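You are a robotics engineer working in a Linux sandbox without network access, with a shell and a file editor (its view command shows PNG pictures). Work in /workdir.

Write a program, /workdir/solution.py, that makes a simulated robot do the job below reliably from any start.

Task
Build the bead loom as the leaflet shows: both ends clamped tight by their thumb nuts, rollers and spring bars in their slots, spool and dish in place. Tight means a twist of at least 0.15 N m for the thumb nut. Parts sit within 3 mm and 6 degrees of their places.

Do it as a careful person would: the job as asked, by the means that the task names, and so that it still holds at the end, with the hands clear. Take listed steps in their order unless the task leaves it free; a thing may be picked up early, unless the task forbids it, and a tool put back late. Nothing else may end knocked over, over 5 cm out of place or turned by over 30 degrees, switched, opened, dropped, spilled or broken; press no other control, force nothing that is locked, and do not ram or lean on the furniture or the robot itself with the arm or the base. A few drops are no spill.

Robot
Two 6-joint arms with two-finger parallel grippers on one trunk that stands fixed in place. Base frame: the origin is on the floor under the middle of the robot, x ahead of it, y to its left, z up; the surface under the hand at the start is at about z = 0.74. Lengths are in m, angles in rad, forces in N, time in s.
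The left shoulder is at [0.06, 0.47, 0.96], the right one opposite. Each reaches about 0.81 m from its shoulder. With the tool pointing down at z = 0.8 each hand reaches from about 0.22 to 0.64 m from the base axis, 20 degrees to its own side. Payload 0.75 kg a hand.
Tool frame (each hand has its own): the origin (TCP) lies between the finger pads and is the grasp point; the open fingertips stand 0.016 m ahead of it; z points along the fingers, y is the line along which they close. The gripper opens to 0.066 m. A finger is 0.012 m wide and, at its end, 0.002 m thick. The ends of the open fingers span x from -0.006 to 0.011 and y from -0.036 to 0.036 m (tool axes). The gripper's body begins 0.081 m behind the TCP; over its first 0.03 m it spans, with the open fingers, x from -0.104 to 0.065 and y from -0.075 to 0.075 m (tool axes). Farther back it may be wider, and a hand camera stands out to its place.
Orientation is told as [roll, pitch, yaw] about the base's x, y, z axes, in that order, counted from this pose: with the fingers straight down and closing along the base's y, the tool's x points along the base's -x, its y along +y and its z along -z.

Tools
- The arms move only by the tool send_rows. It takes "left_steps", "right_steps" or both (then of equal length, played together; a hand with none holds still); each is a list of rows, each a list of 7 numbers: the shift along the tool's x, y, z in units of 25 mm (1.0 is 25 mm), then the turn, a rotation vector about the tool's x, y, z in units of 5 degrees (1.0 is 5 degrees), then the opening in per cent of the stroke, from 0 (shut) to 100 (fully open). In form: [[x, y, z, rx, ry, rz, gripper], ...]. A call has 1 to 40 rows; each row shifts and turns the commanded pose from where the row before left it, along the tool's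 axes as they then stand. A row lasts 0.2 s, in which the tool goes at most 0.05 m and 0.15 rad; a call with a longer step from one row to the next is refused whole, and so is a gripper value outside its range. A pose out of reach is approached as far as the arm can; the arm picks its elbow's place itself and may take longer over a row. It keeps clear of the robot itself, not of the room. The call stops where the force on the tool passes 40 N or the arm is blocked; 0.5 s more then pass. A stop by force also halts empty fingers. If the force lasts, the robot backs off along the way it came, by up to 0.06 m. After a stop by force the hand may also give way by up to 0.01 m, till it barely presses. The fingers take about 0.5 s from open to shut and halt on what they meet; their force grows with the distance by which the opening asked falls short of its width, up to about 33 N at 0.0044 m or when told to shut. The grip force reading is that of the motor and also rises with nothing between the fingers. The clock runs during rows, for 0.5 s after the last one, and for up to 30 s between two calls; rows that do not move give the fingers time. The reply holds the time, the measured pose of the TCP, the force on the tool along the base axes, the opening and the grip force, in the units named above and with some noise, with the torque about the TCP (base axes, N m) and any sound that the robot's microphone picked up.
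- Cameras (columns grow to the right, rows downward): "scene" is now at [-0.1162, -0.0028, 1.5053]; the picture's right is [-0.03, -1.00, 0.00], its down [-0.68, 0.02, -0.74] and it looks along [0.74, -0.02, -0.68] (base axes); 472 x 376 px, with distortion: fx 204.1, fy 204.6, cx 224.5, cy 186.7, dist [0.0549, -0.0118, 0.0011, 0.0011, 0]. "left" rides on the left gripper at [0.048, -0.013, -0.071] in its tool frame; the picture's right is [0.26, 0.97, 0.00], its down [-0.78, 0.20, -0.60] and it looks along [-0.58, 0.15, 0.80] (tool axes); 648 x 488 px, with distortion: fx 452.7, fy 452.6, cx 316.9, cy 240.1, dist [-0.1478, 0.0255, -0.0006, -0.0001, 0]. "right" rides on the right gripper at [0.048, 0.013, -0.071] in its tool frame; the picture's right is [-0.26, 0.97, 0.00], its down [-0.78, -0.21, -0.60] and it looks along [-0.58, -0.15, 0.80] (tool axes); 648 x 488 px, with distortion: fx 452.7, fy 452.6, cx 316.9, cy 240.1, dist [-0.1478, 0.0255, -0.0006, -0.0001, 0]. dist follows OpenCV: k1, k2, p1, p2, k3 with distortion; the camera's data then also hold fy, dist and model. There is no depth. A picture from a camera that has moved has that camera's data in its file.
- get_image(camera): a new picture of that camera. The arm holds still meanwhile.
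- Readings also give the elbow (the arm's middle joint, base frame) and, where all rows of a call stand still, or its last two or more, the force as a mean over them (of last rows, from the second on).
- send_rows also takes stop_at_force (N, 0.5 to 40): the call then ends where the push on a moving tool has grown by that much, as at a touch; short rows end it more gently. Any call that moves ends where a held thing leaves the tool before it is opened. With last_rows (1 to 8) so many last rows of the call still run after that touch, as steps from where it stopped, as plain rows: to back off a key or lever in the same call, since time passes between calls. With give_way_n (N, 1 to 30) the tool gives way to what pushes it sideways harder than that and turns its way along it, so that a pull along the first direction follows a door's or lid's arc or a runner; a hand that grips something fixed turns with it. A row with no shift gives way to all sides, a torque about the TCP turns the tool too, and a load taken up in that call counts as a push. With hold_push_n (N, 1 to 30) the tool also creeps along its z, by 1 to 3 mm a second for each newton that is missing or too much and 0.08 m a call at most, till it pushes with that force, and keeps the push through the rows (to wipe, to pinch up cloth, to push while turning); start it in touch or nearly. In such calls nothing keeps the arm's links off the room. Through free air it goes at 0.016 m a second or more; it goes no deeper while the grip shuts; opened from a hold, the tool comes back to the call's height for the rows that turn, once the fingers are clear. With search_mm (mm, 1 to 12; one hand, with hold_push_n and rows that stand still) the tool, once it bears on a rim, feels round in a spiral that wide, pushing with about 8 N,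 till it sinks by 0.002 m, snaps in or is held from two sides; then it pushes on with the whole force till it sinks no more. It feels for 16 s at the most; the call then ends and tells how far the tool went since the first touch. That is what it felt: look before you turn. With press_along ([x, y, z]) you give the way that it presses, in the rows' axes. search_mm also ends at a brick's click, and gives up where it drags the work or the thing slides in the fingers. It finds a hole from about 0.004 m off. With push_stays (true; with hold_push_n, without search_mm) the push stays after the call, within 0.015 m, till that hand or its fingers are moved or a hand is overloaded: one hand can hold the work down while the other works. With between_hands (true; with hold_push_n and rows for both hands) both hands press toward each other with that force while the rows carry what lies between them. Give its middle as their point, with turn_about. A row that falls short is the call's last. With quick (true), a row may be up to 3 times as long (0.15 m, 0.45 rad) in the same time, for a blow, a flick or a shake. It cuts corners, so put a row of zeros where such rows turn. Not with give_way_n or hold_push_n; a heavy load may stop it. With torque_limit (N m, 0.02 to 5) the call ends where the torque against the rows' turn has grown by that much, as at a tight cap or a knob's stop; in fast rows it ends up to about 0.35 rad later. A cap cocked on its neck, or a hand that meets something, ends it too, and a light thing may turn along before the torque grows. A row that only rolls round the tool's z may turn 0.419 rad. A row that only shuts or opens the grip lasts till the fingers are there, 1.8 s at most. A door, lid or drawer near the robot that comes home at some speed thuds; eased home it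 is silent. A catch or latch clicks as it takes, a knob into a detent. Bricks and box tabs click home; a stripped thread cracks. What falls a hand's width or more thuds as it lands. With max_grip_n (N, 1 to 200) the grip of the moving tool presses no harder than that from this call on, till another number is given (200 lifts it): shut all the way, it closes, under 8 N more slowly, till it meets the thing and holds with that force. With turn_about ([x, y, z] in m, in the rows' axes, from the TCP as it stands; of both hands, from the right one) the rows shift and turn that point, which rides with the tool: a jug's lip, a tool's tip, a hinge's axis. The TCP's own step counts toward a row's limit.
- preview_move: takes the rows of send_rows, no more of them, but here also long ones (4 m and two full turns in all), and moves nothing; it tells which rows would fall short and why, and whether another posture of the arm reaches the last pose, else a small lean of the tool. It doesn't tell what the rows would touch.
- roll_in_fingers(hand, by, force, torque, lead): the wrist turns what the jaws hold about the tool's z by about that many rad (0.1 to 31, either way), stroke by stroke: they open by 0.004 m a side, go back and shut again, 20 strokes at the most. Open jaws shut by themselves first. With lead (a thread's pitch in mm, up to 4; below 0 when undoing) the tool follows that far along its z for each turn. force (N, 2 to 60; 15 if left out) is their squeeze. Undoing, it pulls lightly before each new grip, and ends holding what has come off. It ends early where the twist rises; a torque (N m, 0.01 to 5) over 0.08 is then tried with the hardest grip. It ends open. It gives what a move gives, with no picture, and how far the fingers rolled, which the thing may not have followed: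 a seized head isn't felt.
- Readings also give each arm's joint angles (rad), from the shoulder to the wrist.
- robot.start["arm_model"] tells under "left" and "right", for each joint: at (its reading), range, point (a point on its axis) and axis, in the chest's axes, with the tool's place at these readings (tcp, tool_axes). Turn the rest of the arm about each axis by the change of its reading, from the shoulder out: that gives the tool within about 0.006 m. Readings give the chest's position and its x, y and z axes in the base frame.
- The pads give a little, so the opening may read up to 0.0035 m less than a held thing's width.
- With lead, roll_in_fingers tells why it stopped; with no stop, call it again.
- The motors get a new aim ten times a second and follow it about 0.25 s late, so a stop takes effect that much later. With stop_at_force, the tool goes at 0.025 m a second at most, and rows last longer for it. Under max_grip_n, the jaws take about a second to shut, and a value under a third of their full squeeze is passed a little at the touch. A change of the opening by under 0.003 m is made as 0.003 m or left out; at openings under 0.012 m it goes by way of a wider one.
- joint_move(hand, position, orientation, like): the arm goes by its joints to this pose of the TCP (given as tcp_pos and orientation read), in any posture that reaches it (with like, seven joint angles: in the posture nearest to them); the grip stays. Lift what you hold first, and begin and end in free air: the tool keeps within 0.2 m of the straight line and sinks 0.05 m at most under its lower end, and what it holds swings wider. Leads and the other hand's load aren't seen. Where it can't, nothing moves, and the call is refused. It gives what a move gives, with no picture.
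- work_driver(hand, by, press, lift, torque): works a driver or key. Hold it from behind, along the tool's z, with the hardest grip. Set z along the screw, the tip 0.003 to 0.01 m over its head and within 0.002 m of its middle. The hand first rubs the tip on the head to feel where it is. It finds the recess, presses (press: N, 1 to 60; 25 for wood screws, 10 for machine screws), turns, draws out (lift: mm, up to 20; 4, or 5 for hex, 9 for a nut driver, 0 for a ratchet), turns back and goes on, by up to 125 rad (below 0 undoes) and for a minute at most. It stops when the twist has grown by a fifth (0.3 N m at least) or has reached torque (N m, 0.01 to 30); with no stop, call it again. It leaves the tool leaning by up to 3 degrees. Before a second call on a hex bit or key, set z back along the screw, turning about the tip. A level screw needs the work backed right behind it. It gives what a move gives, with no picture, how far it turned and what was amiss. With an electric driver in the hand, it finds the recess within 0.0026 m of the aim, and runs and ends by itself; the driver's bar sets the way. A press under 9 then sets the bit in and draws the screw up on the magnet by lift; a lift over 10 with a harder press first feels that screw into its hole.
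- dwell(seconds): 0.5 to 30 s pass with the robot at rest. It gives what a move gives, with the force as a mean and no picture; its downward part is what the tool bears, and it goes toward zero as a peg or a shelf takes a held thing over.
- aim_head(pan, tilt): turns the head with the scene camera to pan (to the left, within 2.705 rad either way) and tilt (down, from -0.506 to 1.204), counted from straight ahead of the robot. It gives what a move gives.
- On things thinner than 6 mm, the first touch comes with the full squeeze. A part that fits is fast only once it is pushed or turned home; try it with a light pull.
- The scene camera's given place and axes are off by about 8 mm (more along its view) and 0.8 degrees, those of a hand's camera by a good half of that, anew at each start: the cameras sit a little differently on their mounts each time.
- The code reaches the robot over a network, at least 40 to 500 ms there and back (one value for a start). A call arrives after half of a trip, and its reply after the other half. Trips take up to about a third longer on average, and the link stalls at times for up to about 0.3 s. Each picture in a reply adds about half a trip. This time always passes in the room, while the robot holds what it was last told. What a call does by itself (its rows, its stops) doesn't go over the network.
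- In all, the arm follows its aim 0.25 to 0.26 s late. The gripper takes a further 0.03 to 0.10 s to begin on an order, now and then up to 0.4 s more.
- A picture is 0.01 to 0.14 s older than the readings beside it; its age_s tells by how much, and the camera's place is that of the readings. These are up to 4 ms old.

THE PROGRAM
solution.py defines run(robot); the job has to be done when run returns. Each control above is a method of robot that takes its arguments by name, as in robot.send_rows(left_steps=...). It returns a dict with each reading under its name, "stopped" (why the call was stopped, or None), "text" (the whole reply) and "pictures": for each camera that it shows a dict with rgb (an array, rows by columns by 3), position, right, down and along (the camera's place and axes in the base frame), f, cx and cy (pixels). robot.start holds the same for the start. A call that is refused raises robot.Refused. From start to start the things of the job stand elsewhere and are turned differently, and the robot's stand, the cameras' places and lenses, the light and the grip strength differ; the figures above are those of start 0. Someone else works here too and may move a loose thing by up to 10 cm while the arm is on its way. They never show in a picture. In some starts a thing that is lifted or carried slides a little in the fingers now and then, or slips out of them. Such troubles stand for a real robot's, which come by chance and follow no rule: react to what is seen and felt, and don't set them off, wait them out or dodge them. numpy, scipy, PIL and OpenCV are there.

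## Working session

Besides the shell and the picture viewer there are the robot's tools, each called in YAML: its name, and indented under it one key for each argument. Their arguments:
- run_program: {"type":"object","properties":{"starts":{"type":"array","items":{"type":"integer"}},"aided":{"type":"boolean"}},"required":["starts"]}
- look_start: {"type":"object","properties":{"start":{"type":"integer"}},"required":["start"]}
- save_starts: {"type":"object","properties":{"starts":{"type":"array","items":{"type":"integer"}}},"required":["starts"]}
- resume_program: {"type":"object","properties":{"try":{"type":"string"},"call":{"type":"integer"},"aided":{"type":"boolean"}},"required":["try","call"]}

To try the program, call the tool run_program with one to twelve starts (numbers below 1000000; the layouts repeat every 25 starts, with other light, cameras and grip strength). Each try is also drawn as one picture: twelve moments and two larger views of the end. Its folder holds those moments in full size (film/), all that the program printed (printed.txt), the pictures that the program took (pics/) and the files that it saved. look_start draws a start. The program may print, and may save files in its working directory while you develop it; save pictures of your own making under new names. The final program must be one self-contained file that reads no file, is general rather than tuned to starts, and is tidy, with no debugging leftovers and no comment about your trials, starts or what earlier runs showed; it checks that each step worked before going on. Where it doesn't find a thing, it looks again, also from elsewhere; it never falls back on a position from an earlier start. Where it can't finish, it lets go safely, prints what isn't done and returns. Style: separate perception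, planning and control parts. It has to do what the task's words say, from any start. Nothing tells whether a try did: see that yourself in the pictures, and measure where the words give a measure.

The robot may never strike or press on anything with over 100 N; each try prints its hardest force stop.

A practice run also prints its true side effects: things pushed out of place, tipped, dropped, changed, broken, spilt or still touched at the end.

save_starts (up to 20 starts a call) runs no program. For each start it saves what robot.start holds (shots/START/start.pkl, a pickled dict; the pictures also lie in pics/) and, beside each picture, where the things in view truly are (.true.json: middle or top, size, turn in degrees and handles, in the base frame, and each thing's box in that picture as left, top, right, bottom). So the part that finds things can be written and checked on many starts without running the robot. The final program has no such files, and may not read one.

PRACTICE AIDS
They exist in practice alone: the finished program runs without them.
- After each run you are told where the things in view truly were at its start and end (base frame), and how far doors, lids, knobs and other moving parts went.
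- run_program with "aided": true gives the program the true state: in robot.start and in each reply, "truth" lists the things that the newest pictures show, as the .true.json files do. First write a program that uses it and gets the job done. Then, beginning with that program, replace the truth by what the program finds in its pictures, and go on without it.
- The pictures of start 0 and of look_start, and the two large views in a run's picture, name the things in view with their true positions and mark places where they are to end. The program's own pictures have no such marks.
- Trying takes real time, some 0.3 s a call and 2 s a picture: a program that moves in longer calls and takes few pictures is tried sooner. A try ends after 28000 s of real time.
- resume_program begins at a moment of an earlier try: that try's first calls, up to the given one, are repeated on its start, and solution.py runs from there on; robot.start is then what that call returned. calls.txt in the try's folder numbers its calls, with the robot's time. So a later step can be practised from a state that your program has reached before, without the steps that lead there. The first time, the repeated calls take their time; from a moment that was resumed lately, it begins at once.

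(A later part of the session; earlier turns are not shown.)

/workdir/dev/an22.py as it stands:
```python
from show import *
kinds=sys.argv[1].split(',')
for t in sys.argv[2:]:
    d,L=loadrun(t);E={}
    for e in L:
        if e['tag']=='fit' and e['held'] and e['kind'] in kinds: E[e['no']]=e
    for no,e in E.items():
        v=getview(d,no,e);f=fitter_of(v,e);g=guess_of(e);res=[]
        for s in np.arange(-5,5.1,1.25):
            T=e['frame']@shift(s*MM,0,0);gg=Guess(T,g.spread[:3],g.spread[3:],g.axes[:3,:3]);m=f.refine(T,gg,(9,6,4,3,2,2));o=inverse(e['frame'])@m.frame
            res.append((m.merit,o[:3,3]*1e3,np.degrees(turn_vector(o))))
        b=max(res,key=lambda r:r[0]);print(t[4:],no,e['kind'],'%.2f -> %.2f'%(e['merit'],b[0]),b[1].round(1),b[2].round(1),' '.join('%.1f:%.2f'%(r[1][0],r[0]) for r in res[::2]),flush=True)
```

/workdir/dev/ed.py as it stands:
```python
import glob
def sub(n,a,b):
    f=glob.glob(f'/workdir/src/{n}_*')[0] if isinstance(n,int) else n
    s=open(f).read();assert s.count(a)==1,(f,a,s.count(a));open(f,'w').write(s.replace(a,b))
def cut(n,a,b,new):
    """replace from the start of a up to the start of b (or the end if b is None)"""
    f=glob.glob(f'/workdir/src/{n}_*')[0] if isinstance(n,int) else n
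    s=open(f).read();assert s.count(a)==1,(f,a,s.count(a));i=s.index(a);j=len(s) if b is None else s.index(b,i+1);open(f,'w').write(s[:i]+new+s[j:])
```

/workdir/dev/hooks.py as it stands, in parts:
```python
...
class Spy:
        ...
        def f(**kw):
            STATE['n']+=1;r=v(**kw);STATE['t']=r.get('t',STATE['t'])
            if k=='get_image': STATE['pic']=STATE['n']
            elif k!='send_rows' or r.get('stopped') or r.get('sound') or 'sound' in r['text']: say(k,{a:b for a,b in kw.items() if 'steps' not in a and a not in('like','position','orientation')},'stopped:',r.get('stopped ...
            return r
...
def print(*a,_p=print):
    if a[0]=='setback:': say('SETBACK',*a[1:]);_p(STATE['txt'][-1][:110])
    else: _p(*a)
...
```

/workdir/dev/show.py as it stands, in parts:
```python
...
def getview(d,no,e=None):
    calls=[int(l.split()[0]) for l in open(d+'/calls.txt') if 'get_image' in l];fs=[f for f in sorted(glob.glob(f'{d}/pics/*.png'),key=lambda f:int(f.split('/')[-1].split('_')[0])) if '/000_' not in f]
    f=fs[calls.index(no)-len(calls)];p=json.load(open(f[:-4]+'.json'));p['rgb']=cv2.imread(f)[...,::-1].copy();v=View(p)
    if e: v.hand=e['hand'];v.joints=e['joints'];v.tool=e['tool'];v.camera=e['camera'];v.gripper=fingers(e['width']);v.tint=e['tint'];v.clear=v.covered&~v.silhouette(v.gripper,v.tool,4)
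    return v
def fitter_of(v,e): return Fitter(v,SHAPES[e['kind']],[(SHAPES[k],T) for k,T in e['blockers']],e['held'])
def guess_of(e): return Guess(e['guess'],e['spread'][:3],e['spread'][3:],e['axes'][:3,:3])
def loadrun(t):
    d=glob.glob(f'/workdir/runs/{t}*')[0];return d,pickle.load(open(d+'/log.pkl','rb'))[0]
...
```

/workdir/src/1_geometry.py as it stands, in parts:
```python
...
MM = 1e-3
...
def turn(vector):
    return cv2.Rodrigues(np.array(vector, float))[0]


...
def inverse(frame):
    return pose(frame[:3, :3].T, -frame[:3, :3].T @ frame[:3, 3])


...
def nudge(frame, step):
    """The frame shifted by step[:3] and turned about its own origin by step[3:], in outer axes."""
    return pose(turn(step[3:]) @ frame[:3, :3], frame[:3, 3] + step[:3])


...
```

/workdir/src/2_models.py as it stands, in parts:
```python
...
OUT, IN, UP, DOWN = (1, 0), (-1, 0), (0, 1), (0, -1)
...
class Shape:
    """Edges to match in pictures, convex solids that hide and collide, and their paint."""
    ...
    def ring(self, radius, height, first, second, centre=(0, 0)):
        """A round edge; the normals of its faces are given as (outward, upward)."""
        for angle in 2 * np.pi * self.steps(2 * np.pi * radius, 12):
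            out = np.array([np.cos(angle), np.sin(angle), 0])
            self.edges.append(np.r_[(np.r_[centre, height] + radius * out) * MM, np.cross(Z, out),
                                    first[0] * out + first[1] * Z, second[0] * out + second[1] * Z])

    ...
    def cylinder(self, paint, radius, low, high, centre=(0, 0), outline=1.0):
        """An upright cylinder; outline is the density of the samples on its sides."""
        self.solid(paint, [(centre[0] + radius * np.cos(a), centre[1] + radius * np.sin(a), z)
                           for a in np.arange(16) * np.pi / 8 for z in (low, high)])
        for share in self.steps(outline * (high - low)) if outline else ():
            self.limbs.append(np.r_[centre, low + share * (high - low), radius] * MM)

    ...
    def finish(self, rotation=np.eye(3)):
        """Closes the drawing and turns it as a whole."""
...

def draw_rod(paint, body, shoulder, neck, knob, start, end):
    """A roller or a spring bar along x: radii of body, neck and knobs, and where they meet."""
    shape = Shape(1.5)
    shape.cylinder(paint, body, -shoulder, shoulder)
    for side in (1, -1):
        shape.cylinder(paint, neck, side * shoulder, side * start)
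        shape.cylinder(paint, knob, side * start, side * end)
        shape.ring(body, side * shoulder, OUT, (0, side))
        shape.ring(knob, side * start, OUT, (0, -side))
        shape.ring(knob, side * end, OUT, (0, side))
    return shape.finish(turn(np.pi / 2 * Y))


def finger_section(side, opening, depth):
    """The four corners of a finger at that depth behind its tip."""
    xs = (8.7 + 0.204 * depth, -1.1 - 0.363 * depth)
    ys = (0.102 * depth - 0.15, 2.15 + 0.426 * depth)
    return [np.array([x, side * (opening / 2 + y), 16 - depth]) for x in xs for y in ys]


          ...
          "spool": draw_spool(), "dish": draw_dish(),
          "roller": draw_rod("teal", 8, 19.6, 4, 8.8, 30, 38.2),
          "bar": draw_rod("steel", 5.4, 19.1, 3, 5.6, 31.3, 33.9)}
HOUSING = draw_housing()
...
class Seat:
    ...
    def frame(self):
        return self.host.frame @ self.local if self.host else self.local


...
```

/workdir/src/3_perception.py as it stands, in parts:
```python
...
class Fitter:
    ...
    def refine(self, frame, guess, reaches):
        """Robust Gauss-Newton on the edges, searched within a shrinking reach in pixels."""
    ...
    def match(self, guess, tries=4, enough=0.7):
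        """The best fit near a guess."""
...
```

View /tmp/bar.png

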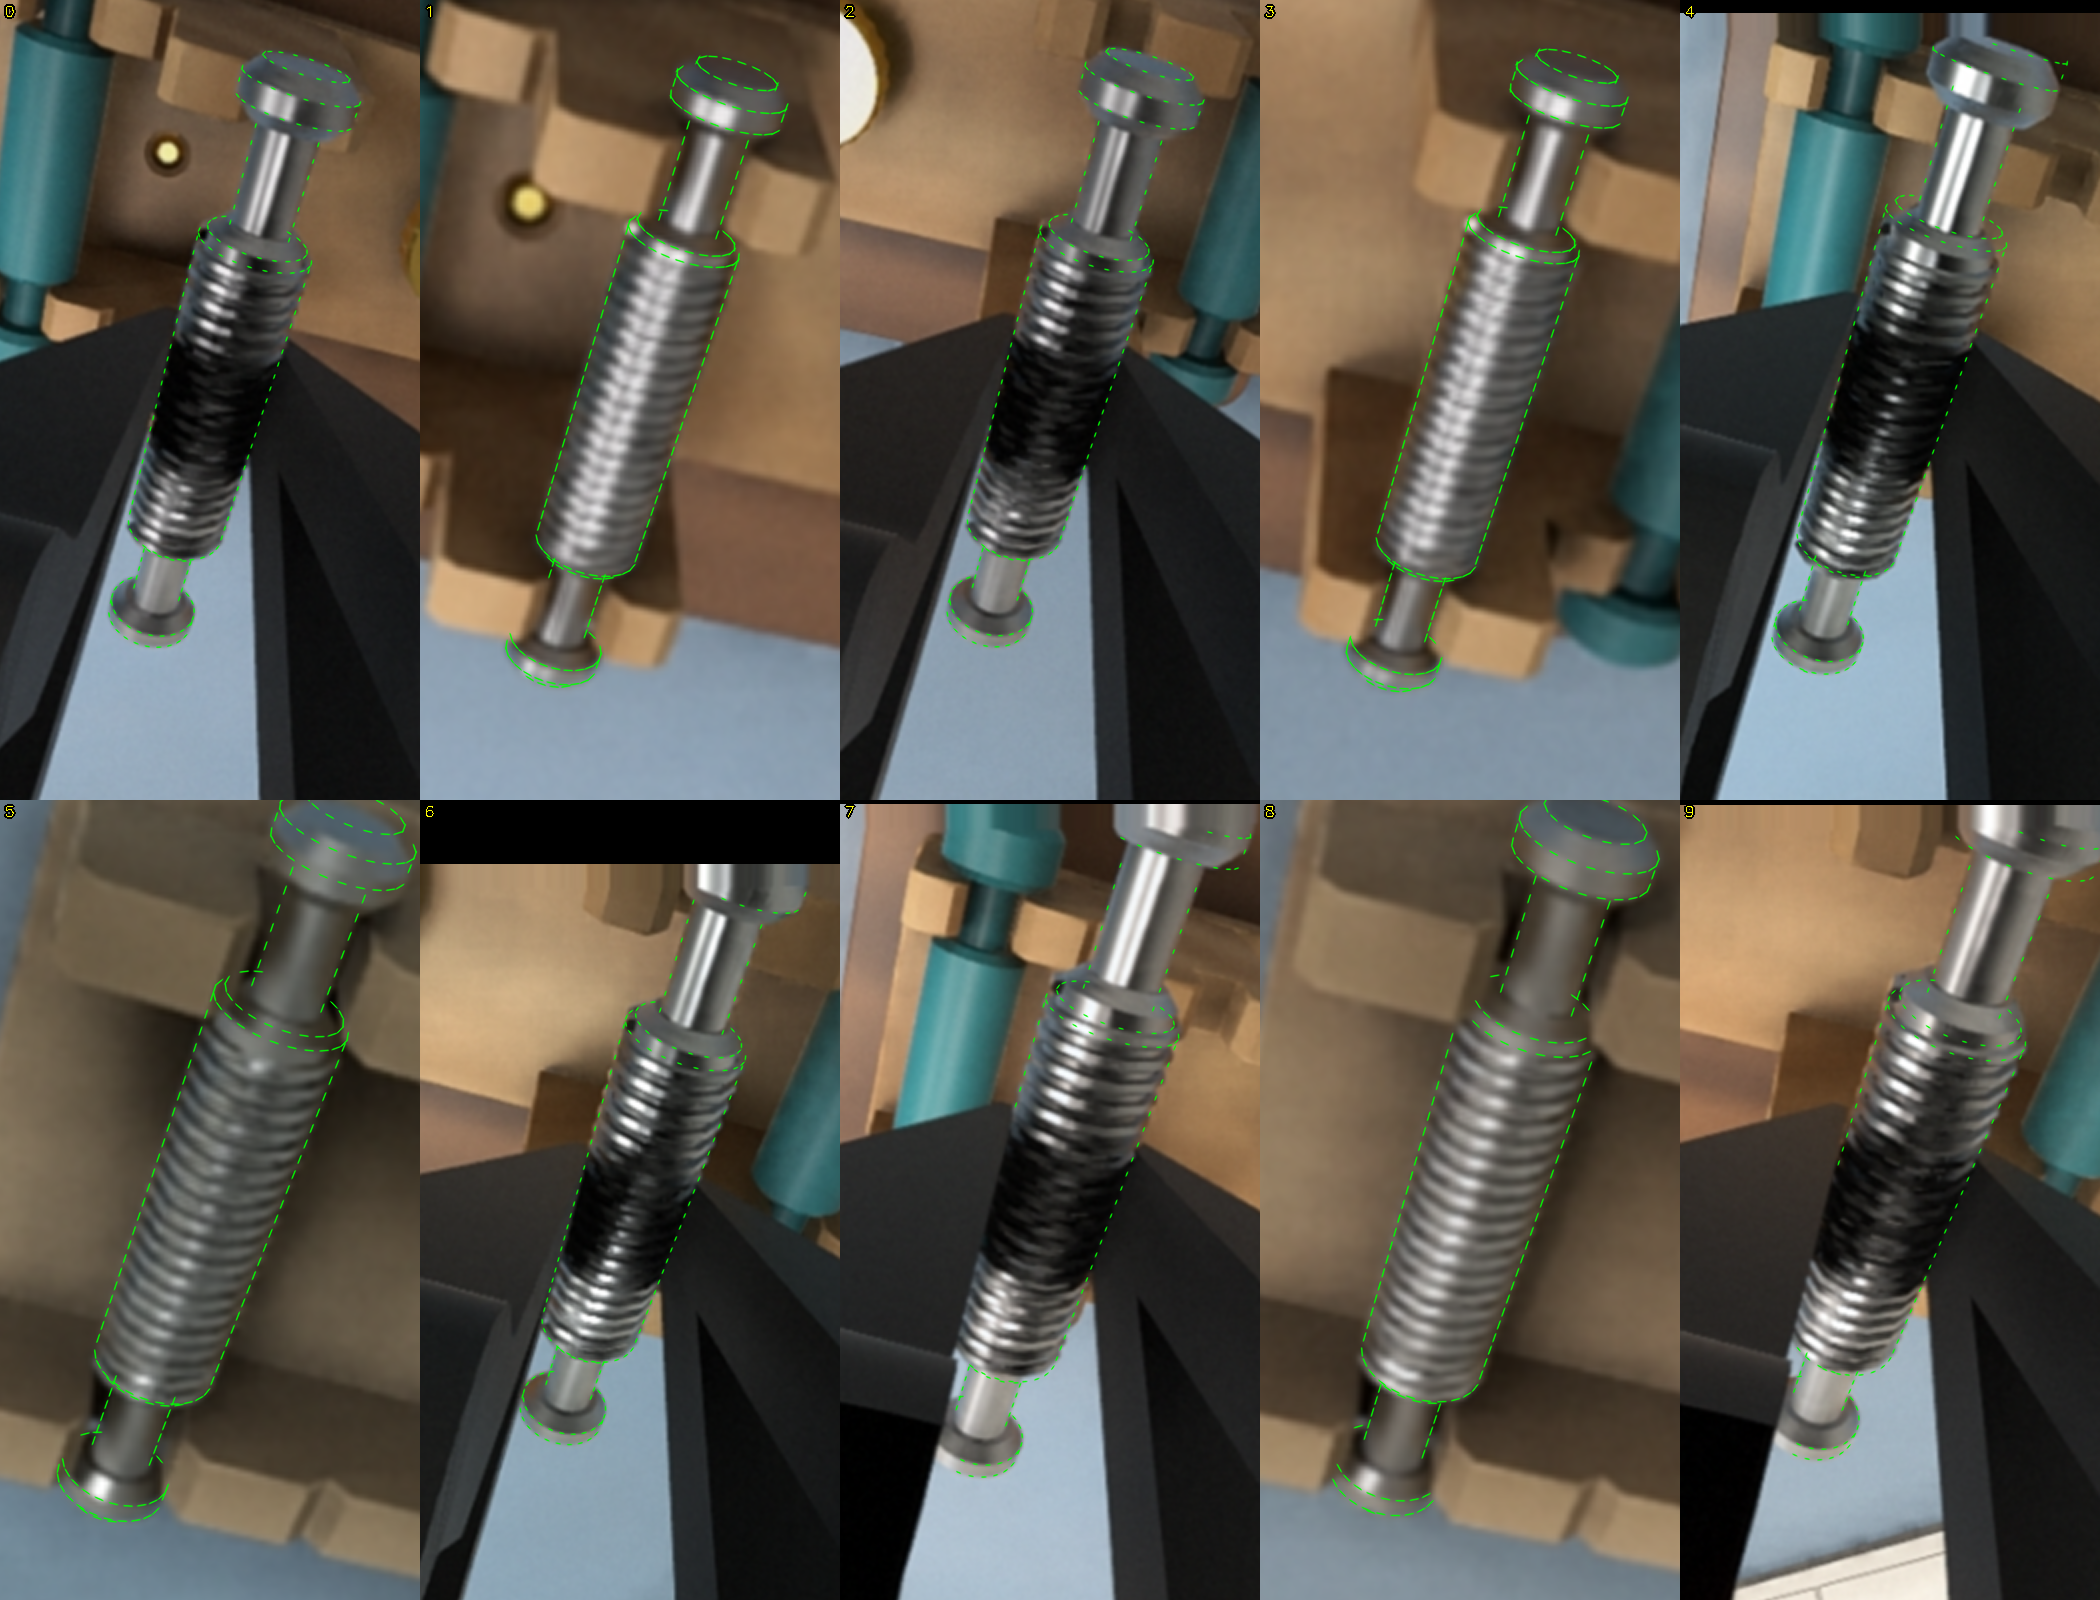

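```bash
cd /workdir/dev; cat > e14.py <<'EOF'
from ed import *
cut(2,'def draw_rod(','def finger_section(','''def draw_rod(paint, body, shoulder, neck, knob, end):
    """A roller or a spring bar along x: a body, two necks and two knobs, with bevelled edges."""
    shape, bevel, start = Shape(1.5), 1.5, 29.9
    shape.cylinder(paint, body, -shoulder + bevel, shoulder - bevel)
    for side in (1, -1):
        shape.cylinder(paint, neck, side * shoulder, side * start)
        shape.cylinder(paint, knob, side * (start + bevel), side * (end - bevel))
        for radius, face, way in ((body, shoulder, 1), (knob, start, -1), (knob, end, 1)):
            slope = (0.7, 0.7 * side * way)
            shape.ring(radius, side * (face - way * bevel), OUT, slope)
            shape.ring(radius - bevel, side * face, slope, (0, side * way))
    return shape.finish(turn(np.pi / 2 * Y))


''')
sub(2,'''draw_rod("teal", 8, 19.6, 4, 8.8, 30, 38.2)''','''draw_rod("teal", 7.95, 20.35, 4, 8.9, 38.9)''')
sub(2,'''draw_rod("steel", 5.4, 19.1, 3, 5.6, 31.3, 33.9)''','''draw_rod("steel", 5.55, 19.9, 3, 5.45, 34.95)''')
EOF
python e14.py; timeout 550 python an22.py bar,roller 033_start61 033_start65 033_start57 033_start62
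```

```text
start61 439 roller 0.50 -> 0.76 [ 0.5 -0.2  1.1] [0.  1.8 0.3] -5.1:0.23 -2.9:0.22 0.5:0.76 1.4:0.53 5.0:0.27
start61 442 roller 0.48 -> 0.74 [ 0.4 -0.2  1.2] [0.  1.9 0.3] -5.2:0.23 -3.0:0.21 0.4:0.73 1.5:0.53 4.8:0.25
start61 465 roller 0.52 -> 0.76 [-0.8 -0.2  0.5] [-0.  -0.6 -0.2] -5.3:0.34 -3.0:0.34 -0.8:0.76 1.8:0.41 4.8:0.29
start61 468 roller 0.47 -> 0.74 [-0.9 -0.2  0.6] [-0.  -0.5 -0.1] -5.4:0.33 -3.0:0.32 -0.9:0.74 1.9:0.43 4.7:0.30
start61 513 bar 0.52 -> 0.69 [ 2.5  0.3 -1.1] [0.  0.7 0.2] -5.6:0.46 -3.4:0.46 -0.8:0.57 2.5:0.69 3.9:0.43
start61 516 bar 0.49 -> 0.66 [ 3.7  0.4 -2.3] [-0.  -0.9 -0.2] -5.0:0.45 -2.5:0.49 -0.0:0.60 3.7:0.66 4.2:0.48
start61 539 bar 0.58 -> 0.67 [ 4.7  0.6 -3. ] [-0.  -1.8 -0.4] -4.0:0.44 -1.6:0.49 0.9:0.59 4.7:0.67 5.5:0.45
start61 542 bar 0.56 -> 0.67 [ 4.3  0.6 -2.9] [-0.  -1.3 -0. ] -4.3:0.46 -2.1:0.49 0.5:0.59 4.0:0.63 4.9:0.45
start65 262 roller 0.60 -> 0.82 [ 0.9 -0.1  0.4] [0.  1.1 0.2] -5.0:0.30 -2.8:0.29 0.9:0.82 0.9:0.82 4.6:0.31
start65 265 roller 0.59 -> 0.83 [ 1.1 -0.   0. ] [0.  0.7 0.2] -5.0:0.25 -2.5:0.28 1.1:0.83 1.1:0.83 4.9:0.23
start65 284 roller 0.67 -> 0.88 [ 1.3  0.  -0.2] [0.  0.5 0.1] -4.9:0.27 -2.1:0.31 0.4:0.64 1.3:0.88 4.7:0.27
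start65 287 roller 0.67 -> 0.87 [ 0.9 -0.1  0.4] [0.  1.1 0.2] -5.0:0.27 -2.3:0.31 0.1:0.66 0.9:0.87 4.2:0.28
start65 309 bar 0.58 -> 0.77 [ 2.2  0.2 -0.8] [0.  1.1 0. ] -5.6:0.44 -2.5:0.52 0.6:0.72 2.2:0.77 5.4:0.47
start65 312 bar 0.60 -> 0.68 [ 0.1  0.1 -1.1] [ 0.  -3.3 -0.2] -5.2:0.41 -1.9:0.47 0.9:0.64 3.0:0.55 6.0:0.45
start65 340 bar 0.54 -> 0.75 [ 2.2  0.1 -0.7] [ 0.   0.7 -0.1] -5.6:0.45 -1.9:0.46 1.0:0.66 2.2:0.75 4.3:0.49
start65 343 bar 0.53 -> 0.73 [ 3.   0.3 -1.6] [-0.  -0.2 -0.2] -4.8:0.41 -1.2:0.45 1.5:0.62 3.0:0.73 5.9:0.47
start57 375 roller 0.52 -> 0.80 [ 1.2  0.  -0.3] [0.  0.3 0.1] -5.0:0.24 -2.1:0.27 1.2:0.80 2.1:0.63 5.6:0.24
start57 378 roller 0.49 -> 0.84 [ 0.5 -0.1  1. ] [0.  4.5 0.7] -5.4:0.24 -1.2:0.41 -0.5:0.53 2.3:0.32 5.6:0.21
start57 405 roller 0.61 -> 0.83 [ 1.2 -0.  -0.1] [0.  0.6 0.2] -5.2:0.26 -2.1:0.26 0.3:0.62 1.2:0.83 5.3:0.28
start57 408 roller 0.61 -> 0.84 [ 1.  -0.1  0.3] [0.  1.  0.2] -4.9:0.30 -2.0:0.30 0.3:0.60 1.0:0.83 4.6:0.29
start57 436 bar 0.53 -> 0.69 [ 1.6  0.4 -1.6] [ 0.  -0.2 -0.1] -4.9:0.44 -2.5:0.54 0.2:0.66 2.2:0.63 4.2:0.44
start57 439 bar 0.47 -> 0.62 [0.  0.2 0.2] [-0.   0.5  0.6] -5.2:0.38 -2.6:0.49 0.0:0.62 2.2:0.61 4.7:0.40
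start57 461 bar 0.66 -> 0.76 [-0.1  0.   0.6] [0.  0.6 0.1] -4.9:0.47 -2.5:0.48 -0.1:0.76 1.9:0.49 4.6:0.44
start57 464 bar 0.68 -> 0.74 [ 0.2  0.1 -0.2] [ 0.  -0.1  0. ] -6.5:0.43 -3.1:0.50 0.2:0.74 2.5:0.50 4.7:0.44
start62 392 roller 0.51 -> 0.81 [ 0.5 -0.   0.1] [0. 0. 0.] -5.6:0.31 -1.9:0.36 0.5:0.81 1.8:0.55 5.8:0.30
start62 395 roller 0.52 -> 0.79 [ 1.2  0.  -0.1] [0.  0.6 0.1] -4.9:0.29 -2.4:0.29 1.2:0.79 1.2:0.79 4.8:0.30
start62 441 roller 0.48 -> 0.75 [ 0.6 -0.1  0.7] [0.  1.2 0.2] -5.0:0.31 -2.7:0.30 0.6:0.75 0.6:0.75 4.9:0.29
start62 444 roller 0.51 -> 0.77 [ 0.  -0.2  1.6] [0.  2.  0.2] -6.2:0.29 -3.4:0.30 0.0:0.77 0.1:0.77 4.4:0.29
start62 464 bar 0.60 -> 0.80 [ 1.   0.2 -1.2] [-0.  -1.9 -0.3] -5.0:0.41 -3.0:0.49 1.0:0.80 1.8:0.51 4.9:0.40
start62 467 bar 0.55 -> 0.78 [ 1.   0.3 -1.3] [-0.  -2.  -0.5] -5.3:0.36 -2.6:0.45 1.0:0.78 1.7:0.51 5.1:0.40
start62 486 bar 0.57 -> 0.78 [ 0.9  0.2 -1. ] [ 0.  -1.7 -0.2] -5.3:0.41 -3.0:0.46 0.9:0.78 1.7:0.49 4.8:0.43
start62 489 bar 0.54 -> 0.73 [ 1.   0.2 -1.3] [ 0.  -2.  -0.3] -5.2:0.37 -2.2:0.44 1.0:0.73 1.5:0.52 5.1:0.40
```

```bash
cd /workdir/dev; cat > an25.py <<'EOF'
from show import *
kinds=sys.argv[1].split(',')
for t in sys.argv[2:]:
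    d,L=loadrun(t);E={}
    for e in L:
        if e['tag']=='fit' and e['kind'] in kinds: E.setdefault((e['no'],e['held'],tuple(e['guess'][:2,3].round(2))),e)
    out=[]
    for (no,held,_),e in E.items():
        if e['spread'][0]>.005: continue
        v=getview(d,no,e);f=fitter_of(v,e);g=guess_of(e);t0=time.time()
        m0=f.match(g,tries=0);m=f.match(g,enough=.8);t1=time.time()
        ms=[f.refine(nudge(m.frame,np.r_[m.frame[:3,0]*s*MM,0,0,0]),g,(9,6,4,3,2,2)) for s in(-4,-2.5,-1.2,1.2,2.5,4)] if held else []
        b=max(ms+[m],key=lambda m:m.merit);al=lambda x:(inverse(b.frame)@x)[0,3]*1e3
        out.append('%d%s%s %.2f/%.2f/%.2f%s'%(no,e['kind'][0],'H'*held,e['merit'],m0.merit,m.merit,' (%.1f %.1f %.1f)'%(al(e['frame']),al(m0.frame),al(m.frame)) if b.merit>.45 else ''))
    print(t,'; '.join(out),flush=True)
EOF
(timeout 550 python an25.py bar,roller 033_start61 033_start65 > /tmp/a.txt 2>&1 & timeout 550 python an25.py bar,roller 033_start57 033_start62 > /tmp/b.txt 2>&1; wait); cat /tmp/a.txt /tmp/b.txt
```

```text
033_start61 19r 0.08/0.09/0.09; 19r 0.75/0.77/0.79 (1.2 -0.0 0.0); 19r 0.08/0.09/0.09; 19r 0.71/0.79/0.79 (2.0 -0.0 0.0); 21r 0.78/0.85/0.85 (1.2 0.0 0.0); 431r 0.63/0.34/0.75 (0.9 0.2 0.0); 439rH 0.50/0.76/0.76 (-0.4 0.0 0.0); 442rH 0.48/0.73/0.73 (-0.4 -0.0 -0.0); 455r 0.71/0.83/0.83 (-0.2 0.0 0.0); 457r 0.78/0.82/0.82 (1.1 0.0 0.0); 465rH 0.52/0.76/0.76 (0.8 0.0 0.0); 468rH 0.47/0.74/0.74 (0.8 -0.0 -0.0); 478r 0.72/0.87/0.87 (-0.9 0.0 0.0); 480b 0.56/0.50/0.65 (1.8 -1.3 0.0); 495b 0.00/0.00/0.00; 495b 0.00/0.00/0.00; 495b 0.00/0.00/0.00; 495b 0.00/0.00/0.00; 495b 0.06/0.07/0.07; 505b 0.73/0.75/0.75 (0.0 0.0 0.0); 513bH 0.52/0.55/0.69 (-2.5 -1.4 0.0); 516bH 0.49/0.59/0.66 (-3.7 -3.6 0.0); 539bH 0.58/0.58/0.67 (-4.6 -3.5 0.0); 542bH 0.56/0.60/0.60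 (-4.2 -3.8 -3.8); 569b 0.66/0.78/0.79 (0.8 0.1 0.0)
033_start65 18r 0.08/0.08/0.09; 18r 0.68/0.72/0.73 (1.1 0.0 0.0); 18r 0.10/0.09/0.09; 18r 0.67/0.67/0.67 (1.5 0.0 0.0); 253r 0.58/0.06/0.71 (1.2 2.7 0.0); 262rH 0.60/0.82/0.82 (-0.8 0.0 0.0); 265rH 0.59/0.83/0.83 (-1.1 -0.0 -0.0); 274r 0.83/0.86/0.86 (-1.0 0.0 0.0); 276r 0.75/0.85/0.85 (1.2 0.0 0.0); 284rH 0.67/0.87/0.87 (-1.2 0.0 0.0); 287rH 0.67/0.87/0.87 (-0.9 0.0 0.0); 297r 0.79/0.91/0.91 (1.1 0.0 0.0); 299b 0.60/0.72/0.72 (-0.1 0.0 0.0); 309bH 0.58/0.73/0.76 (-1.8 -1.1 0.0); 312bH 0.60/0.65/0.71 (-3.2 -2.3 0.0); 330b 0.59/0.73/0.75 (0.1 0.0 0.0); 332b 0.72/0.82/0.82 (-0.1 0.0 0.0); 340bH 0.54/0.66/0.68 (-3.9 -0.9 0.0); 343bH 0.53/0.72/0.72 (-3.1 0.0 0.0); 373b 0.68/0.80/0.80 (0.6 0.0 0.0); 425b 0.68/0.70/0.71 (-0.5 -0.0 0.0); 425r 0.59/0.66/0.67 (-0.5 0.0 0.0); 429b 0.72/0.74/0.74 (-0.1 0.0 0.0); 429r 0.64/0.66/0.68 (-0.2 0.0 0.0)
033_start57 18r 0.21/0.20/0.20; 18r 0.09/0.10/0.10; 18r 0.88/0.81/0.81 (-1.2 0.0 0.0); 18r 0.09/0.09/0.09; 20r 0.83/0.84/0.84 (-1.0 0.0 0.0); 366r 0.57/0.10/0.77 (-1.2 -0.8 0.0); 375rH 0.52/0.80/0.80 (-1.2 0.0 0.0); 378rH 0.49/0.84/0.84 (-0.3 0.0 0.0); 395r 0.70/0.88/0.88 (-0.5 0.0 0.0); 397r 0.75/0.84/0.84 (-1.1 0.0 0.0); 405rH 0.61/0.83/0.83 (-1.2 0.0 0.0); 408rH 0.61/0.84/0.84 (-1.0 0.0 0.0); 424r 0.80/0.86/0.86 (-0.9 0.0 0.0); 426b 0.61/0.75/0.75 (-2.1 0.0 0.0); 436bH 0.53/0.66/0.79 (-2.4 -2.1 0.0); 439bH 0.47/0.62/0.78 (-2.4 -2.4 0.0); 450b 0.65/0.69/0.70 (1.4 0.0 0.0); 452b 0.61/0.57/0.78 (-2.0 -2.0 0.0); 461bH 0.66/0.74/0.75 (0.3 -1.0 0.0); 464bH 0.68/0.74/0.75 (-0.2 -0.0 0.0); 472b 0.66/0.70/0.72 (0.5 -0.0 0.0); 539b 0.60/0.67/0.70 (1.8 1.5 0.0); 539r 0.73/0.75/0.76 (0.7 -0.1 0.0); 542r 0.72/0.81/0.81 (0.1 0.0 0.0); 542b 0.68/0.64/0.69 (0.2 -0.3 0.0)
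033_start62 20r 0.09/0.08/0.08; 20r 0.64/0.74/0.75 (0.5 0.0 0.0); 20r 0.07/0.05/0.07; 20r 0.59/0.72/0.74 (0.8 0.0 0.0); 384r 0.66/0.77/0.77 (-0.0 0.0 0.0); 392rH 0.51/0.81/0.81 (-0.5 0.0 0.0); 395rH 0.52/0.79/0.79 (-1.2 -0.0 0.0); 405r 0.81/0.91/0.91 (1.0 0.0 0.0); 431r 0.74/0.85/0.85 (1.1 0.0 0.0); 441rH 0.48/0.75/0.75 (-0.6 0.0 0.0); 444rH 0.51/0.77/0.77 (0.0 -0.0 0.0); 453r 0.72/0.81/0.81 (-0.5 0.0 0.0); 455b 0.65/0.63/0.74 (0.1 1.4 0.0); 464bH 0.60/0.80/0.80 (-0.9 0.0 0.0); 467bH 0.55/0.78/0.78 (-1.0 -0.0 0.0); 475b 0.64/0.80/0.80 (-0.5 0.0 0.0); 477b 0.61/0.72/0.73 (0.0 -0.0 0.0); 486bH 0.57/0.78/0.78 (-0.9 0.0 0.0); 489bH 0.54/0.73/0.74 (-1.0 0.0 0.0); 498b 0.59/0.69/0.72 (-0.3 -0.1 0.0); 549b 0.66/0.74/0.76 (0.6 0.0 0.0); 549r 0.79/0.72/0.73 (0.5 -0.0 0.0); 552b 0.64/0.64/0.65 (0.6 0.1 0.0); 552r 0.55/0.77/0.78 (0.2 0.0 0.0)
```

```bash
cd /workdir/dev; timeout 300 python an25.py bar 033_start54 033_start60 033_start64 033_start68 030_start25 030_start27| cut -c1-330; awk '$1>=118 && $1<=200' ../runs/033_start61/log.txt | cut -c1-140
```

```text
033_start54 20b 0.57/0.52/0.59 (-1.1 0.2 0.0); 20b 0.57/0.60/0.60 (-0.4 0.0 0.0); 20b 0.10/0.10/0.10; 22b 0.58/0.59/0.60 (-0.4 0.1 0.0); 465b 0.52/0.21/0.58 (-0.2 -0.9 0.0); 473bH 0.52/0.72/0.72 (0.4 -0.0 0.0); 476bH 0.50/0.56/0.58 (-0.0 -0.2 0.0); 486b 0.57/0.60/0.62 (-0.9 -0.0 0.0); 488b 0.60/0.73/0.73 (-0.2 0.0 0.0); 496bH 0.
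033_start60 18b 0.76/0.83/0.83 (-0.6 0.0 0.0); 18b 0.64/0.80/0.80 (-0.8 -0.0 0.0); 432b 0.61/0.71/0.71 (0.0 -0.0 0.0); 444bH 0.53/0.55/0.65 (2.2 2.2 1.1); 447bH 0.48/0.56/0.69 (1.0 1.1 0.0); 456b 0.72/0.71/0.71 (0.9 0.0 0.0); 458b 0.68/0.65/0.81 (0.0 -2.8 0.0); 470bH 0.52/0.58/0.73 (1.0 1.3 0.0); 473bH 0.51/0.61/0.69 (0.6 2.0 0.
033_start64 18b 0.75/0.76/0.78 (-0.3 -0.0 0.0); 18b 0.66/0.69/0.72 (-0.7 -0.2 0.0); 373b 0.51/0.61/0.61 (0.0 -0.0 0.0); 383bH 0.48/0.65/0.66 (0.6 0.0 0.0); 386bH 0.45/0.63/0.63 (-0.1 -0.0 0.0); 394b 0.63/0.67/0.71 (-1.1 -0.0 0.0); 396b 0.56/0.59/0.59 (-0.1 0.0 0.0); 404bH 0.55/0.81/0.81 (1.1 0.0 0.0); 407bH 0.59/0.76/0.76 (1.1 0
033_start68 20b 0.52/0.54/0.55 (-0.1 -0.0 0.0); 20b 0.46/0.47/0.48 (-0.4 0.1 0.0); 512b 0.57/0.54/0.66 (0.1 1.3 0.0); 520bH 0.51/0.71/0.71 (0.2 0.0 0.0); 523bH 0.53/0.67/0.67 (0.2 -0.0 0.0); 532b 0.70/0.65/0.66 (0.0 -0.9 0.0); 534b 0.56/0.61/0.61 (0.0 -0.0 0.0); 543bH 0.50/0.70/0.70 (-0.0 -0.0 0.0); 546bH 0.52/0.69/0.69 (0.1 0.0
030_start25 18b 0.00/0.00/0.00; 18b 0.67/0.72/0.75 (0.8 -0.1 0.0); 18b 0.79/0.77/0.78 (0.5 0.0 0.0); 422b 0.51/0.54/0.56 (-0.0 2.0 0.0); 430bH 0.63/0.78/0.78 (-1.7 -0.0 0.0); 433bH 0.52/0.73/0.74 (-1.2 0.0 0.0); 444b 0.70/0.72/0.73 (1.4 -0.0 0.0); 446b 0.66/0.78/0.79 (-0.1 -0.0 0.0); 456bH 0.56/0.64/0.73 (1.0 0.8 0.0); 459bH 0.6
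030_start27 18b 0.69/0.75/0.75 (-0.8 0.0 0.0); 18b 0.69/0.70/0.74 (-0.2 0.3 0.0); 461b 0.57/0.52/0.69 (-0.3 0.6 0.0); 469bH 0.53/0.69/0.78 (-0.9 -1.3 0.0); 472bH 0.56/0.68/0.70 (-1.9 -1.3 -1.5); 485b 0.66/0.76/0.76 (1.6 0.0 0.0); 487b 0.62/0.71/0.71 (0.1 -0.0 0.0); 495bH 0.53/0.74/0.77 (0.2 -1.2 0.0); 498bH 0.60/0.74/0.75 (0.9 0
118 212s   fit 118 loom0  m0.73 e0.73 p0.91 s0.49 [ 5.16 -6.63 -0.28 -0.01  0.01 -4.35]
118 212s CONFIRM right end[321.4  -9.8 759.7]
119 214s   go r [294.84 -57.95 916.56] err [-0.46  0.52  1.28  0.18 -0.17  0.32] F [5.9, 8.5, -1.8] w66.0
120 214s   fit 120 loom0  m0.69 e0.69 p0.92 s0.97 [-0.33 -0.98  0.08  0.05 -0.14 -0.  ]
120 214s   fit 120 end  m0.68 e0.68 p0.97 s0.97 [-0.11 -0.11  0.77 -0.25  0.02  0.7 ]
120 214s CHECKPOINT
120 214s SLIDE_BOARD right end[321.  -10.8 759.8]  
120 214s TAKE right end[321.  -10.8 759.8] 
121 216s   go r [288.1  -21.16 903.28] err [-1.5   0.82 -0.25  0.22  0.04 -0.05] F [-3.9, -9.3, -0.3] w66.0
122 216s   fit 122 end  m0.70 e0.70 p0.97 s0.89 [-0.1  -0.    0.05 -0.02  0.03  0.77]
123 218s   go r [317.33 -15.91 863.56] err [ 3.81 -0.81 -0.45  0.26 -0.28  0.05] F [-4.7, -9.5, 0.7] w66.0
124 219s   go r [314.53 -16.9  845.39] err [ 1.01 -1.8  -1.63 -0.11  0.23 -0.16] F [1.3, 0.8, 4.1] w66.0
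125 220s   go r [312.84 -14.2  846.48] err [-0.68  0.9  -0.54 -0.06 -0.2   0.3 ] F [-5.7, -9.3, 0.6] w66.0
126 221s   go r [311.71 -15.55 804.47] err [-1.81 -0.44 -1.84 -0.07 -0.02 -0.31] F [1.7, 1.0, 3.3] w66.0
127 222s   go r [311.81 -15.34 800.37] err [-1.7  -0.24 -0.94 -0.25  0.06  0.21] F [-4.6, -7.6, 1.1] w66.0
128 223s   go r [312.73 -14.35 800.28] err [-0.78  0.75 -1.03 -0.07 -0.03  0.2 ] F [-5.4, -8.7, 1.8] w66.0
129 224s   grip 0.0 -> 57.2 27.7 [313.23 -14.56 800.08]
130 226s   go r [312.63 -17.17 800.4 ] err [ 1.75  1.4   0.4   0.46 -0.01 -1.12] F [7.2, 13.9, -3.2] w57.2
131 227s   go r [311.34 -23.39 800.56] err [ 2.82 -0.8   0.64  0.01 -0.05 -1.71] F [6.7, 11.9, -4.8] w57.2
132 228s   go r [309.47 -28.3  800.25] err [ 3.31 -1.7   0.4  -0.04 -0.19 -2.13] F [7.2, 12.6, -3.8] w57.2
133 228s   go r [309.17 -28.59 800.35] err [ 3.01 -1.99  0.5  -0.13 -0.05 -1.73] F [6.2, 7.1, -4.5] w57.2
134 229s   go r [309.07 -28.69 800.45] err [ 2.91 -2.09  0.6  -0.13 -0.05 -1.67] F [6.7, 7.5, -5.3] w57.2
135 230s   go r [308.87 -28.8  800.45] err [ 2.71 -2.2   0.61  0.03 -0.09 -1.56] F [5.8, 4.8, -3.3] w57.2
135 230s RELEASE right end[316.3 -24.3 760. ]
137 233s   grip 66.0 -> 66.0 0.0 [308.67 -29.18 800.55]
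138 235s   go r [308.62 -29.59 865.51] err [-0.16 -0.62 -3.19 -0.05 -0.13  0.03] F [2.3, 0.8, -4.7] w66.0
139 237s   go r [382.68 -25.35 970.72] err [ 3.38 -3.44  0.13 -0.28 -0.16 -0.16] F [-9.3, -8.5, -2.6] w66.0
140 237s   fit 140 loom0  m0.80 e0.80 p0.82 s0.68 [ 0.99 -0.74 -0.06  0.04 -0.04 -1.46]
140 237s CONFIRM right end[315.8 -22.9 759.8]
141 240s   go r [309.59 -59.91 924.08] err [ 1.22 -0.08  2.28  0.25  0.28 -0.21] F [6.9, 7.6, -1.9] w66.0
142 240s   fit 142 loom0  m0.78 e0.78 p0.92 s0.90 [ 0.08 -0.54  0.07  0.05 -0.1   0.01]
142 240s   fit 142 end  m0.79 e0.79 p0.95 s0.99 [-0.17  0.13  0.49 -0.11  0.22  0.64]
142 240s CHECKPOINT
142 240s CARRY_OUT left end[351.8 205.4 740. ]->end[485.2  90.3 760.3] cost 1.5 lean 0
142 240s TAKE left end[351.8 205.4 740. ] 
143 243s   go r [ 318.7  -378.28 1004.36] err [-1.3   1.72  4.36  0.34 -0.02  0.14] F [6.4, 3.1, 1.6] w66.0
144 247s   go l [356.03 233.37 891.1 ] err [ 2.05 -1.52  1.19 -0.18  0.11  0.27] F [-3.7, 3.8, 0.4] w66.0
145 247s   fit 145 end  m0.85 e0.85 p0.79 s0.91 [ 1.72  4.01 -0.1  -0.13 -0.12  0.37]
146 249s   go l [370.19 231.84 845.64] err [-0.28 -1.77  1.94 -0.11 -0.15 -0.39] F [0.3, 0.3, 3.1] w66.0
147 250s   go l [369.04 233.27 826.15] err [-1.43 -0.34 -0.55 -0.05 -0.2  -0.29] F [1.6, -1.0, 2.9] w66.0
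148 252s   go l [368.73 234.36 762.16] err [-1.75  0.75 -1.73  0.1   0.28 -0.01] F [-1.1, 0.3, 2.9] w66.0
149 253s   go l [369.4  235.54 756.77] err [-1.08  1.93 -2.13  0.11  0.27  0.24] F [-2.5, 1.8, 5.4] w65.7
150 254s   go l [370.17 235.33 757.27] err [-0.3   1.72 -1.62  0.15  0.12  0.12] F [-3.9, 2.6, 0.9] w66.0
151 254s   go l [372.16 233.52 758.19] err [ 1.69 -0.09 -0.7   0.05 -0.02  0.23] F [-3.9, 3.4, 1.9] w66.0
152 256s   grip 0.0 -> 57.2 27.2 [372.63 233.21 758.29]
152 256s LIFT left end[353.5 209.4 739.9]
153 258s   go l [372.36 233.62 784.88] err [-0.27  0.41 -3.41  0.31  0.43  0.18] F [0.5, -0.9, -6.9] w57.2
153 258s BRING left end[485.2  90.3 760.3]
154 267s   go l [440.32  80.01 848.9 ] err [-19.56 -18.3    8.04  -0.9    0.38  -1.55] F [-14.7, 5.0, 10.9] w57.2
155 267s   fit 155 end held m0.20 e0.26 p0.44 s0.59 [0.5  0.46 0.16 0.   8.68 0.34]
155 267s   fit 155 end held m0.20 e0.25 p0.48 s0.48 [-16.24   1.52   4.74  -3.85 -22.37  -0.65]
155 267s   fit 155 end held m0.30 e0.30 p0.64 s1.00 [-6.86 -0.77 18.    2.71 24.72  2.47]
155 267s   fit 155 end held m0.31 e0.31 p0.67 s1.00 [-3.92 -0.77 10.44  2.31 26.18  2.63]
155 267s   fit 155 end held m0.30 e0.30 p0.71 s1.00 [-6.   -1.62  5.29  2.59 22.19  2.18]
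155 267s SETBACK the end isn't seen between the fingers
155 267s RECOVER
156 273s   go l [454.84  99.21 867.54] err [14.52 19.21 -2.46  0.89 -0.14  2.08] F [2.2, -1.5, -4.6] w57.2
157 274s joint_move {'hand': 'left'} stopped: None 
157 274s BRING left end[295. 150. 740.]
158 278s   go l [280.61 176.03 794.25] err [ 0.87 -0.4  -2.13  0.18 -0.04  0.03] F [4.5, -6.1, -4.4] w57.1
159 278s   fit 159 end held m0.38 e0.38 p0.75 s0.57 [-5.51  0.59  4.97  1.46  1.95 -0.19]
159 278s   fit 159 end held m0.77 e0.77 p0.88 s0.75 [-1.21  0.67 12.99  0.45 16.12 -0.55]
160 281s   go l [275.48 183.5  781.19] err [ 0.54 -0.18 -0.14  0.04  0.14 -0.35] F [3.0, -5.4, -6.2] w57.1
161 281s   fit 161 end held m0.87 e0.87 p0.88 s0.75 [-0.    0.01  0.01 -0.05 -0.04  0.  ]
161 281s INSERT left end[295. 150. 740.] 
162 282s   go l [274.23 184.36 772.38] err [-0.73  0.68 -1.98  0.13 -0.06 -0.16] F [0.0, -0.5, 3.2] w57.1
163 283s   go l [271.97 185.46 771.78] err [-3.    1.78 -2.58  0.54  0.57  0.16] F [3.3, -2.8, -7.0] w57.1
164 285s   go l [272.69 184.66 762.63] err [-2.27  0.98 -0.15  0.34  0.17 -0.22] F [-0.7, 0.2, 4.0] w57.1
165 286s   go l [273.6  183.57 761.78] err [-1.36 -0.11  3.92  0.02 -0.07 -0.15] F [-3.4, 5.0, 15.8] w57.1
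165 286s RELEASE left end[293.6 149.8 740.4]
167 288s   grip 66.0 -> 66.0 0.0 [273.37 183.6  761.77]
168 290s   go l [264.12 204.89 846.47] err [ 3.    0.68  1.37 -0.37 -0.14  0.27] F [3.7, -4.6, -3.5] w66.0
168 290s CHECKPOINT
168 290s CARRY_OUT left end[295. 150. 740.]->end[485.2  90.3 760.3] cost 1.5 lean 0
168 290s TAKE left end[295. 150. 740.] 
169 292s   go l [268.73 165.84 890.61] err [-0.34  1.53  0.7  -0.3  -0.43  0.2 ] F [-3.3, 4.6, -0.6] w66.0
170 292s   fit 170 end  m0.87 e0.87 p0.70 s0.95 [-1.63 -0.2   0.22 -0.08 -0.08 -0.33]
171 293s   go l [275.87 174.85 844.35] err [-2.85 -0.67  0.37  0.4   0.24 -0.13] F [0.8, -0.9, 3.1] w66.0
172 294s   go l [277.26 174.24 825.79] err [-1.46 -1.28 -1.19  0.29  0.4  -0.19] F [-0.6, 0.1, 3.5] w66.0
173 296s   go l [279.86 175.5  827.62] err [ 1.14 -0.02  0.64 -0.38 -0.25  0.22] F [4.2, -6.7, -3.4] w66.0
174 298s   go l [277.4  175.87 762.8 ] err [-1.32  0.35 -1.42  0.14 -0.06 -0.07] F [0.5, 0.1, 3.7] w66.0
175 298s   go l [277.82 175.85 757.33] err [-0.9   0.33 -1.89 -0.   -0.07 -0.16] F [0.7, -0.9, 2.7] w66.0
176 300s   grip 0.0 -> 57.1 26.8 [277.33 176.54 757.11]
176 300s LIFT left end[293.4 149.8 740.2]
177 302s   go l [277.21 178.53 786.3 ] err [-0.12  1.98 -0.81 -0.11  0.15  0.18] F [3.7, -5.7, -6.1] w57.1
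177 302s BRING left end[485.2  90.3 760.3]
178 309s   go l [412.02  46.97 841.2 ] err [ 2.68 -0.98  1.84 -0.12 -0.15  0.5 ] F [-5.1, 6.0, 0.3] w57.1
179 309s   fit 179 end held m0.69 e0.69 p0.95 s0.53 [ 0.38  0.6  -0.6   0.12 -0.34 -0.43]
179 309s   fit 179 loom0  m0.62 e0.75 p0.94 s0.10 [-0.74 -0.24 -0.31 -0.32 -0.05 -0.06]
180 310s   go l [462.11  76.29 832.71] err [ 2.83  3.58  4.59 -0.37 -0.15  0.52] F [-8.8, 9.6, 0.4] w57.1
181 311s   go l [460.4   75.36 807.3 ] err [ 1.12  2.65 -2.83  0.23  0.18 -0.18] F [-4.1, 3.7, 1.3] w57.1
182 311s   fit 182 end held m0.69 e0.69 p0.94 s0.53 [-0.01  0.02  0.06 -0.04 -0.   -0.01]
182 311s INSERT left end[484.5  90.1 759.5] 
183 312s   go l [459.8   75.18 800.38] err [ 0.53  2.48 -2.81  0.37  0.35 -0.15] F [-3.6, 2.9, 1.0] w57.1
184 314s   go l [460.39  73.7  800.32] err [ 1.12  0.99 -2.87  0.19 -0.04  0.38] F [6.1, -5.6, -5.0] w57.1
185 316s   go l [459.32  72.22 797.1 ] err [ 0.05 -0.48  5.79 -0.26 -0.15 -0.4 ] F [-7.3, 9.3, 10.3] w57.1
186 317s   go l [459.    72.49 796.8 ] err [-0.27 -0.22 -4.3   0.22  0.46 -0.03] F [-8.9, 10.5, 0.8] w57.1
187 318s   go l [459.1   72.73 790.51] err [-0.17  0.02  2.71  0.22  0.1   0.13] F [2.4, -1.5, 1.3] w57.1
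188 319s   go l [458.75  73.19 780.66] err [-0.52  0.48 -0.85  0.01 -0.1  -0.04] F [2.3, -0.9, 2.4] w57.1
189 320s   go l [459.68  72.4  776.58] err [ 0.41 -0.3   4.09 -0.1   0.05  0.25] F [-13.4, 14.2, 8.1] w57.1
189 320s RELEASE left end[484.9  89.9 760. ]
191 322s   grip 66.0 -> 66.0 0.1 [458.78  73.2  777.06]
192 324s   go l [459.76  72.42 871.94] err [ 0.27 -0.99  3.08 -0.04  0.02 -0.49] F [2.8, -2.9, -5.1] w66.0
192 324s CONFIRM left end[484.5  90.1 759.5]
193 326s   go l [441.27  41.88 915.71] err [-3.79 -0.78 -1.56 -0.34  0.2  -0.2 ] F [-8.5, 12.2, -2.4] w66.0
194 326s   fit 194 loom01  m0.78 e0.78 p0.93 s0.44 [ 1.38 -0.68  0.42  0.09  0.05  0.26]
194 326s   fit 194 end  m0.81 e0.81 p0.95 s0.99 [-0.01 -0.08  0.12 -0.03 -0.06  0.01]
194 326s CHECKPOINT
194 326s CARRY_OUT right nut[ 464.  -236.6  739.3]->nut[348.3  -3.4 769.9] cost 0.4 lean 0
194 326s TAKE right nut[ 464.  -236.6  739.3] 
195 332s   go l [318.19 376.28 997.54] err [-1.81 -3.72 -2.46 -0.13 -0.7   0.18] F [4.9, -3.1, 1.0] w66.0
196 334s   go r [ 454.2  -238.54  807.89] err [-0.52  2.05  0.5  -0.13 -0.25  0.36] F [-5.9, -4.0, 2.1] w66.0
197 334s   fit 197 nut  m0.00 e0.00 p0.00 s1.00 [ 1.47 -2.65  0.04  0.01  0.   -0.  ]
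197 334s   fit 197 nut  m0.89 e0.89 p0.69 s0.93 [ 22.84 -27.9    0.34   0.     1.04   2.52]
197 334s   fit 197 nut  m0.87 e0.87 p0.72 s0.94 [ 0.73 -0.07 -0.7   0.14  0.65 -0.01]
198 336s   go r [ 479.67 -267.19  809.42] err [ 1.75  0.14  2.06  0.09 -0.33 -0.15] F [-7.2, -2.7, 1.4] w66.0
199 336s   fit 199 nut  m0.00 e0.00 p0.00 s1.00 [0. 0. 0. 0. 0. 0.]
199 336s   fit 199 nut  m0.91 e0.91 p0.69 s0.79 [ 30.46 -37.08   0.42   0.09   0.95   4.56]
199 336s   fit 199 nut  m0.90 e0.90 p0.75 s0.79 [ 1.06 -0.31 -1.06  0.12  0.77  0.02]
200 338s   go r [ 507.87 -306.49  807.76] err [-1.37 -2.71  0.76  0.17 -0.31 -0.22] F [-8.1, -2.9, 0.7] w66.0
```

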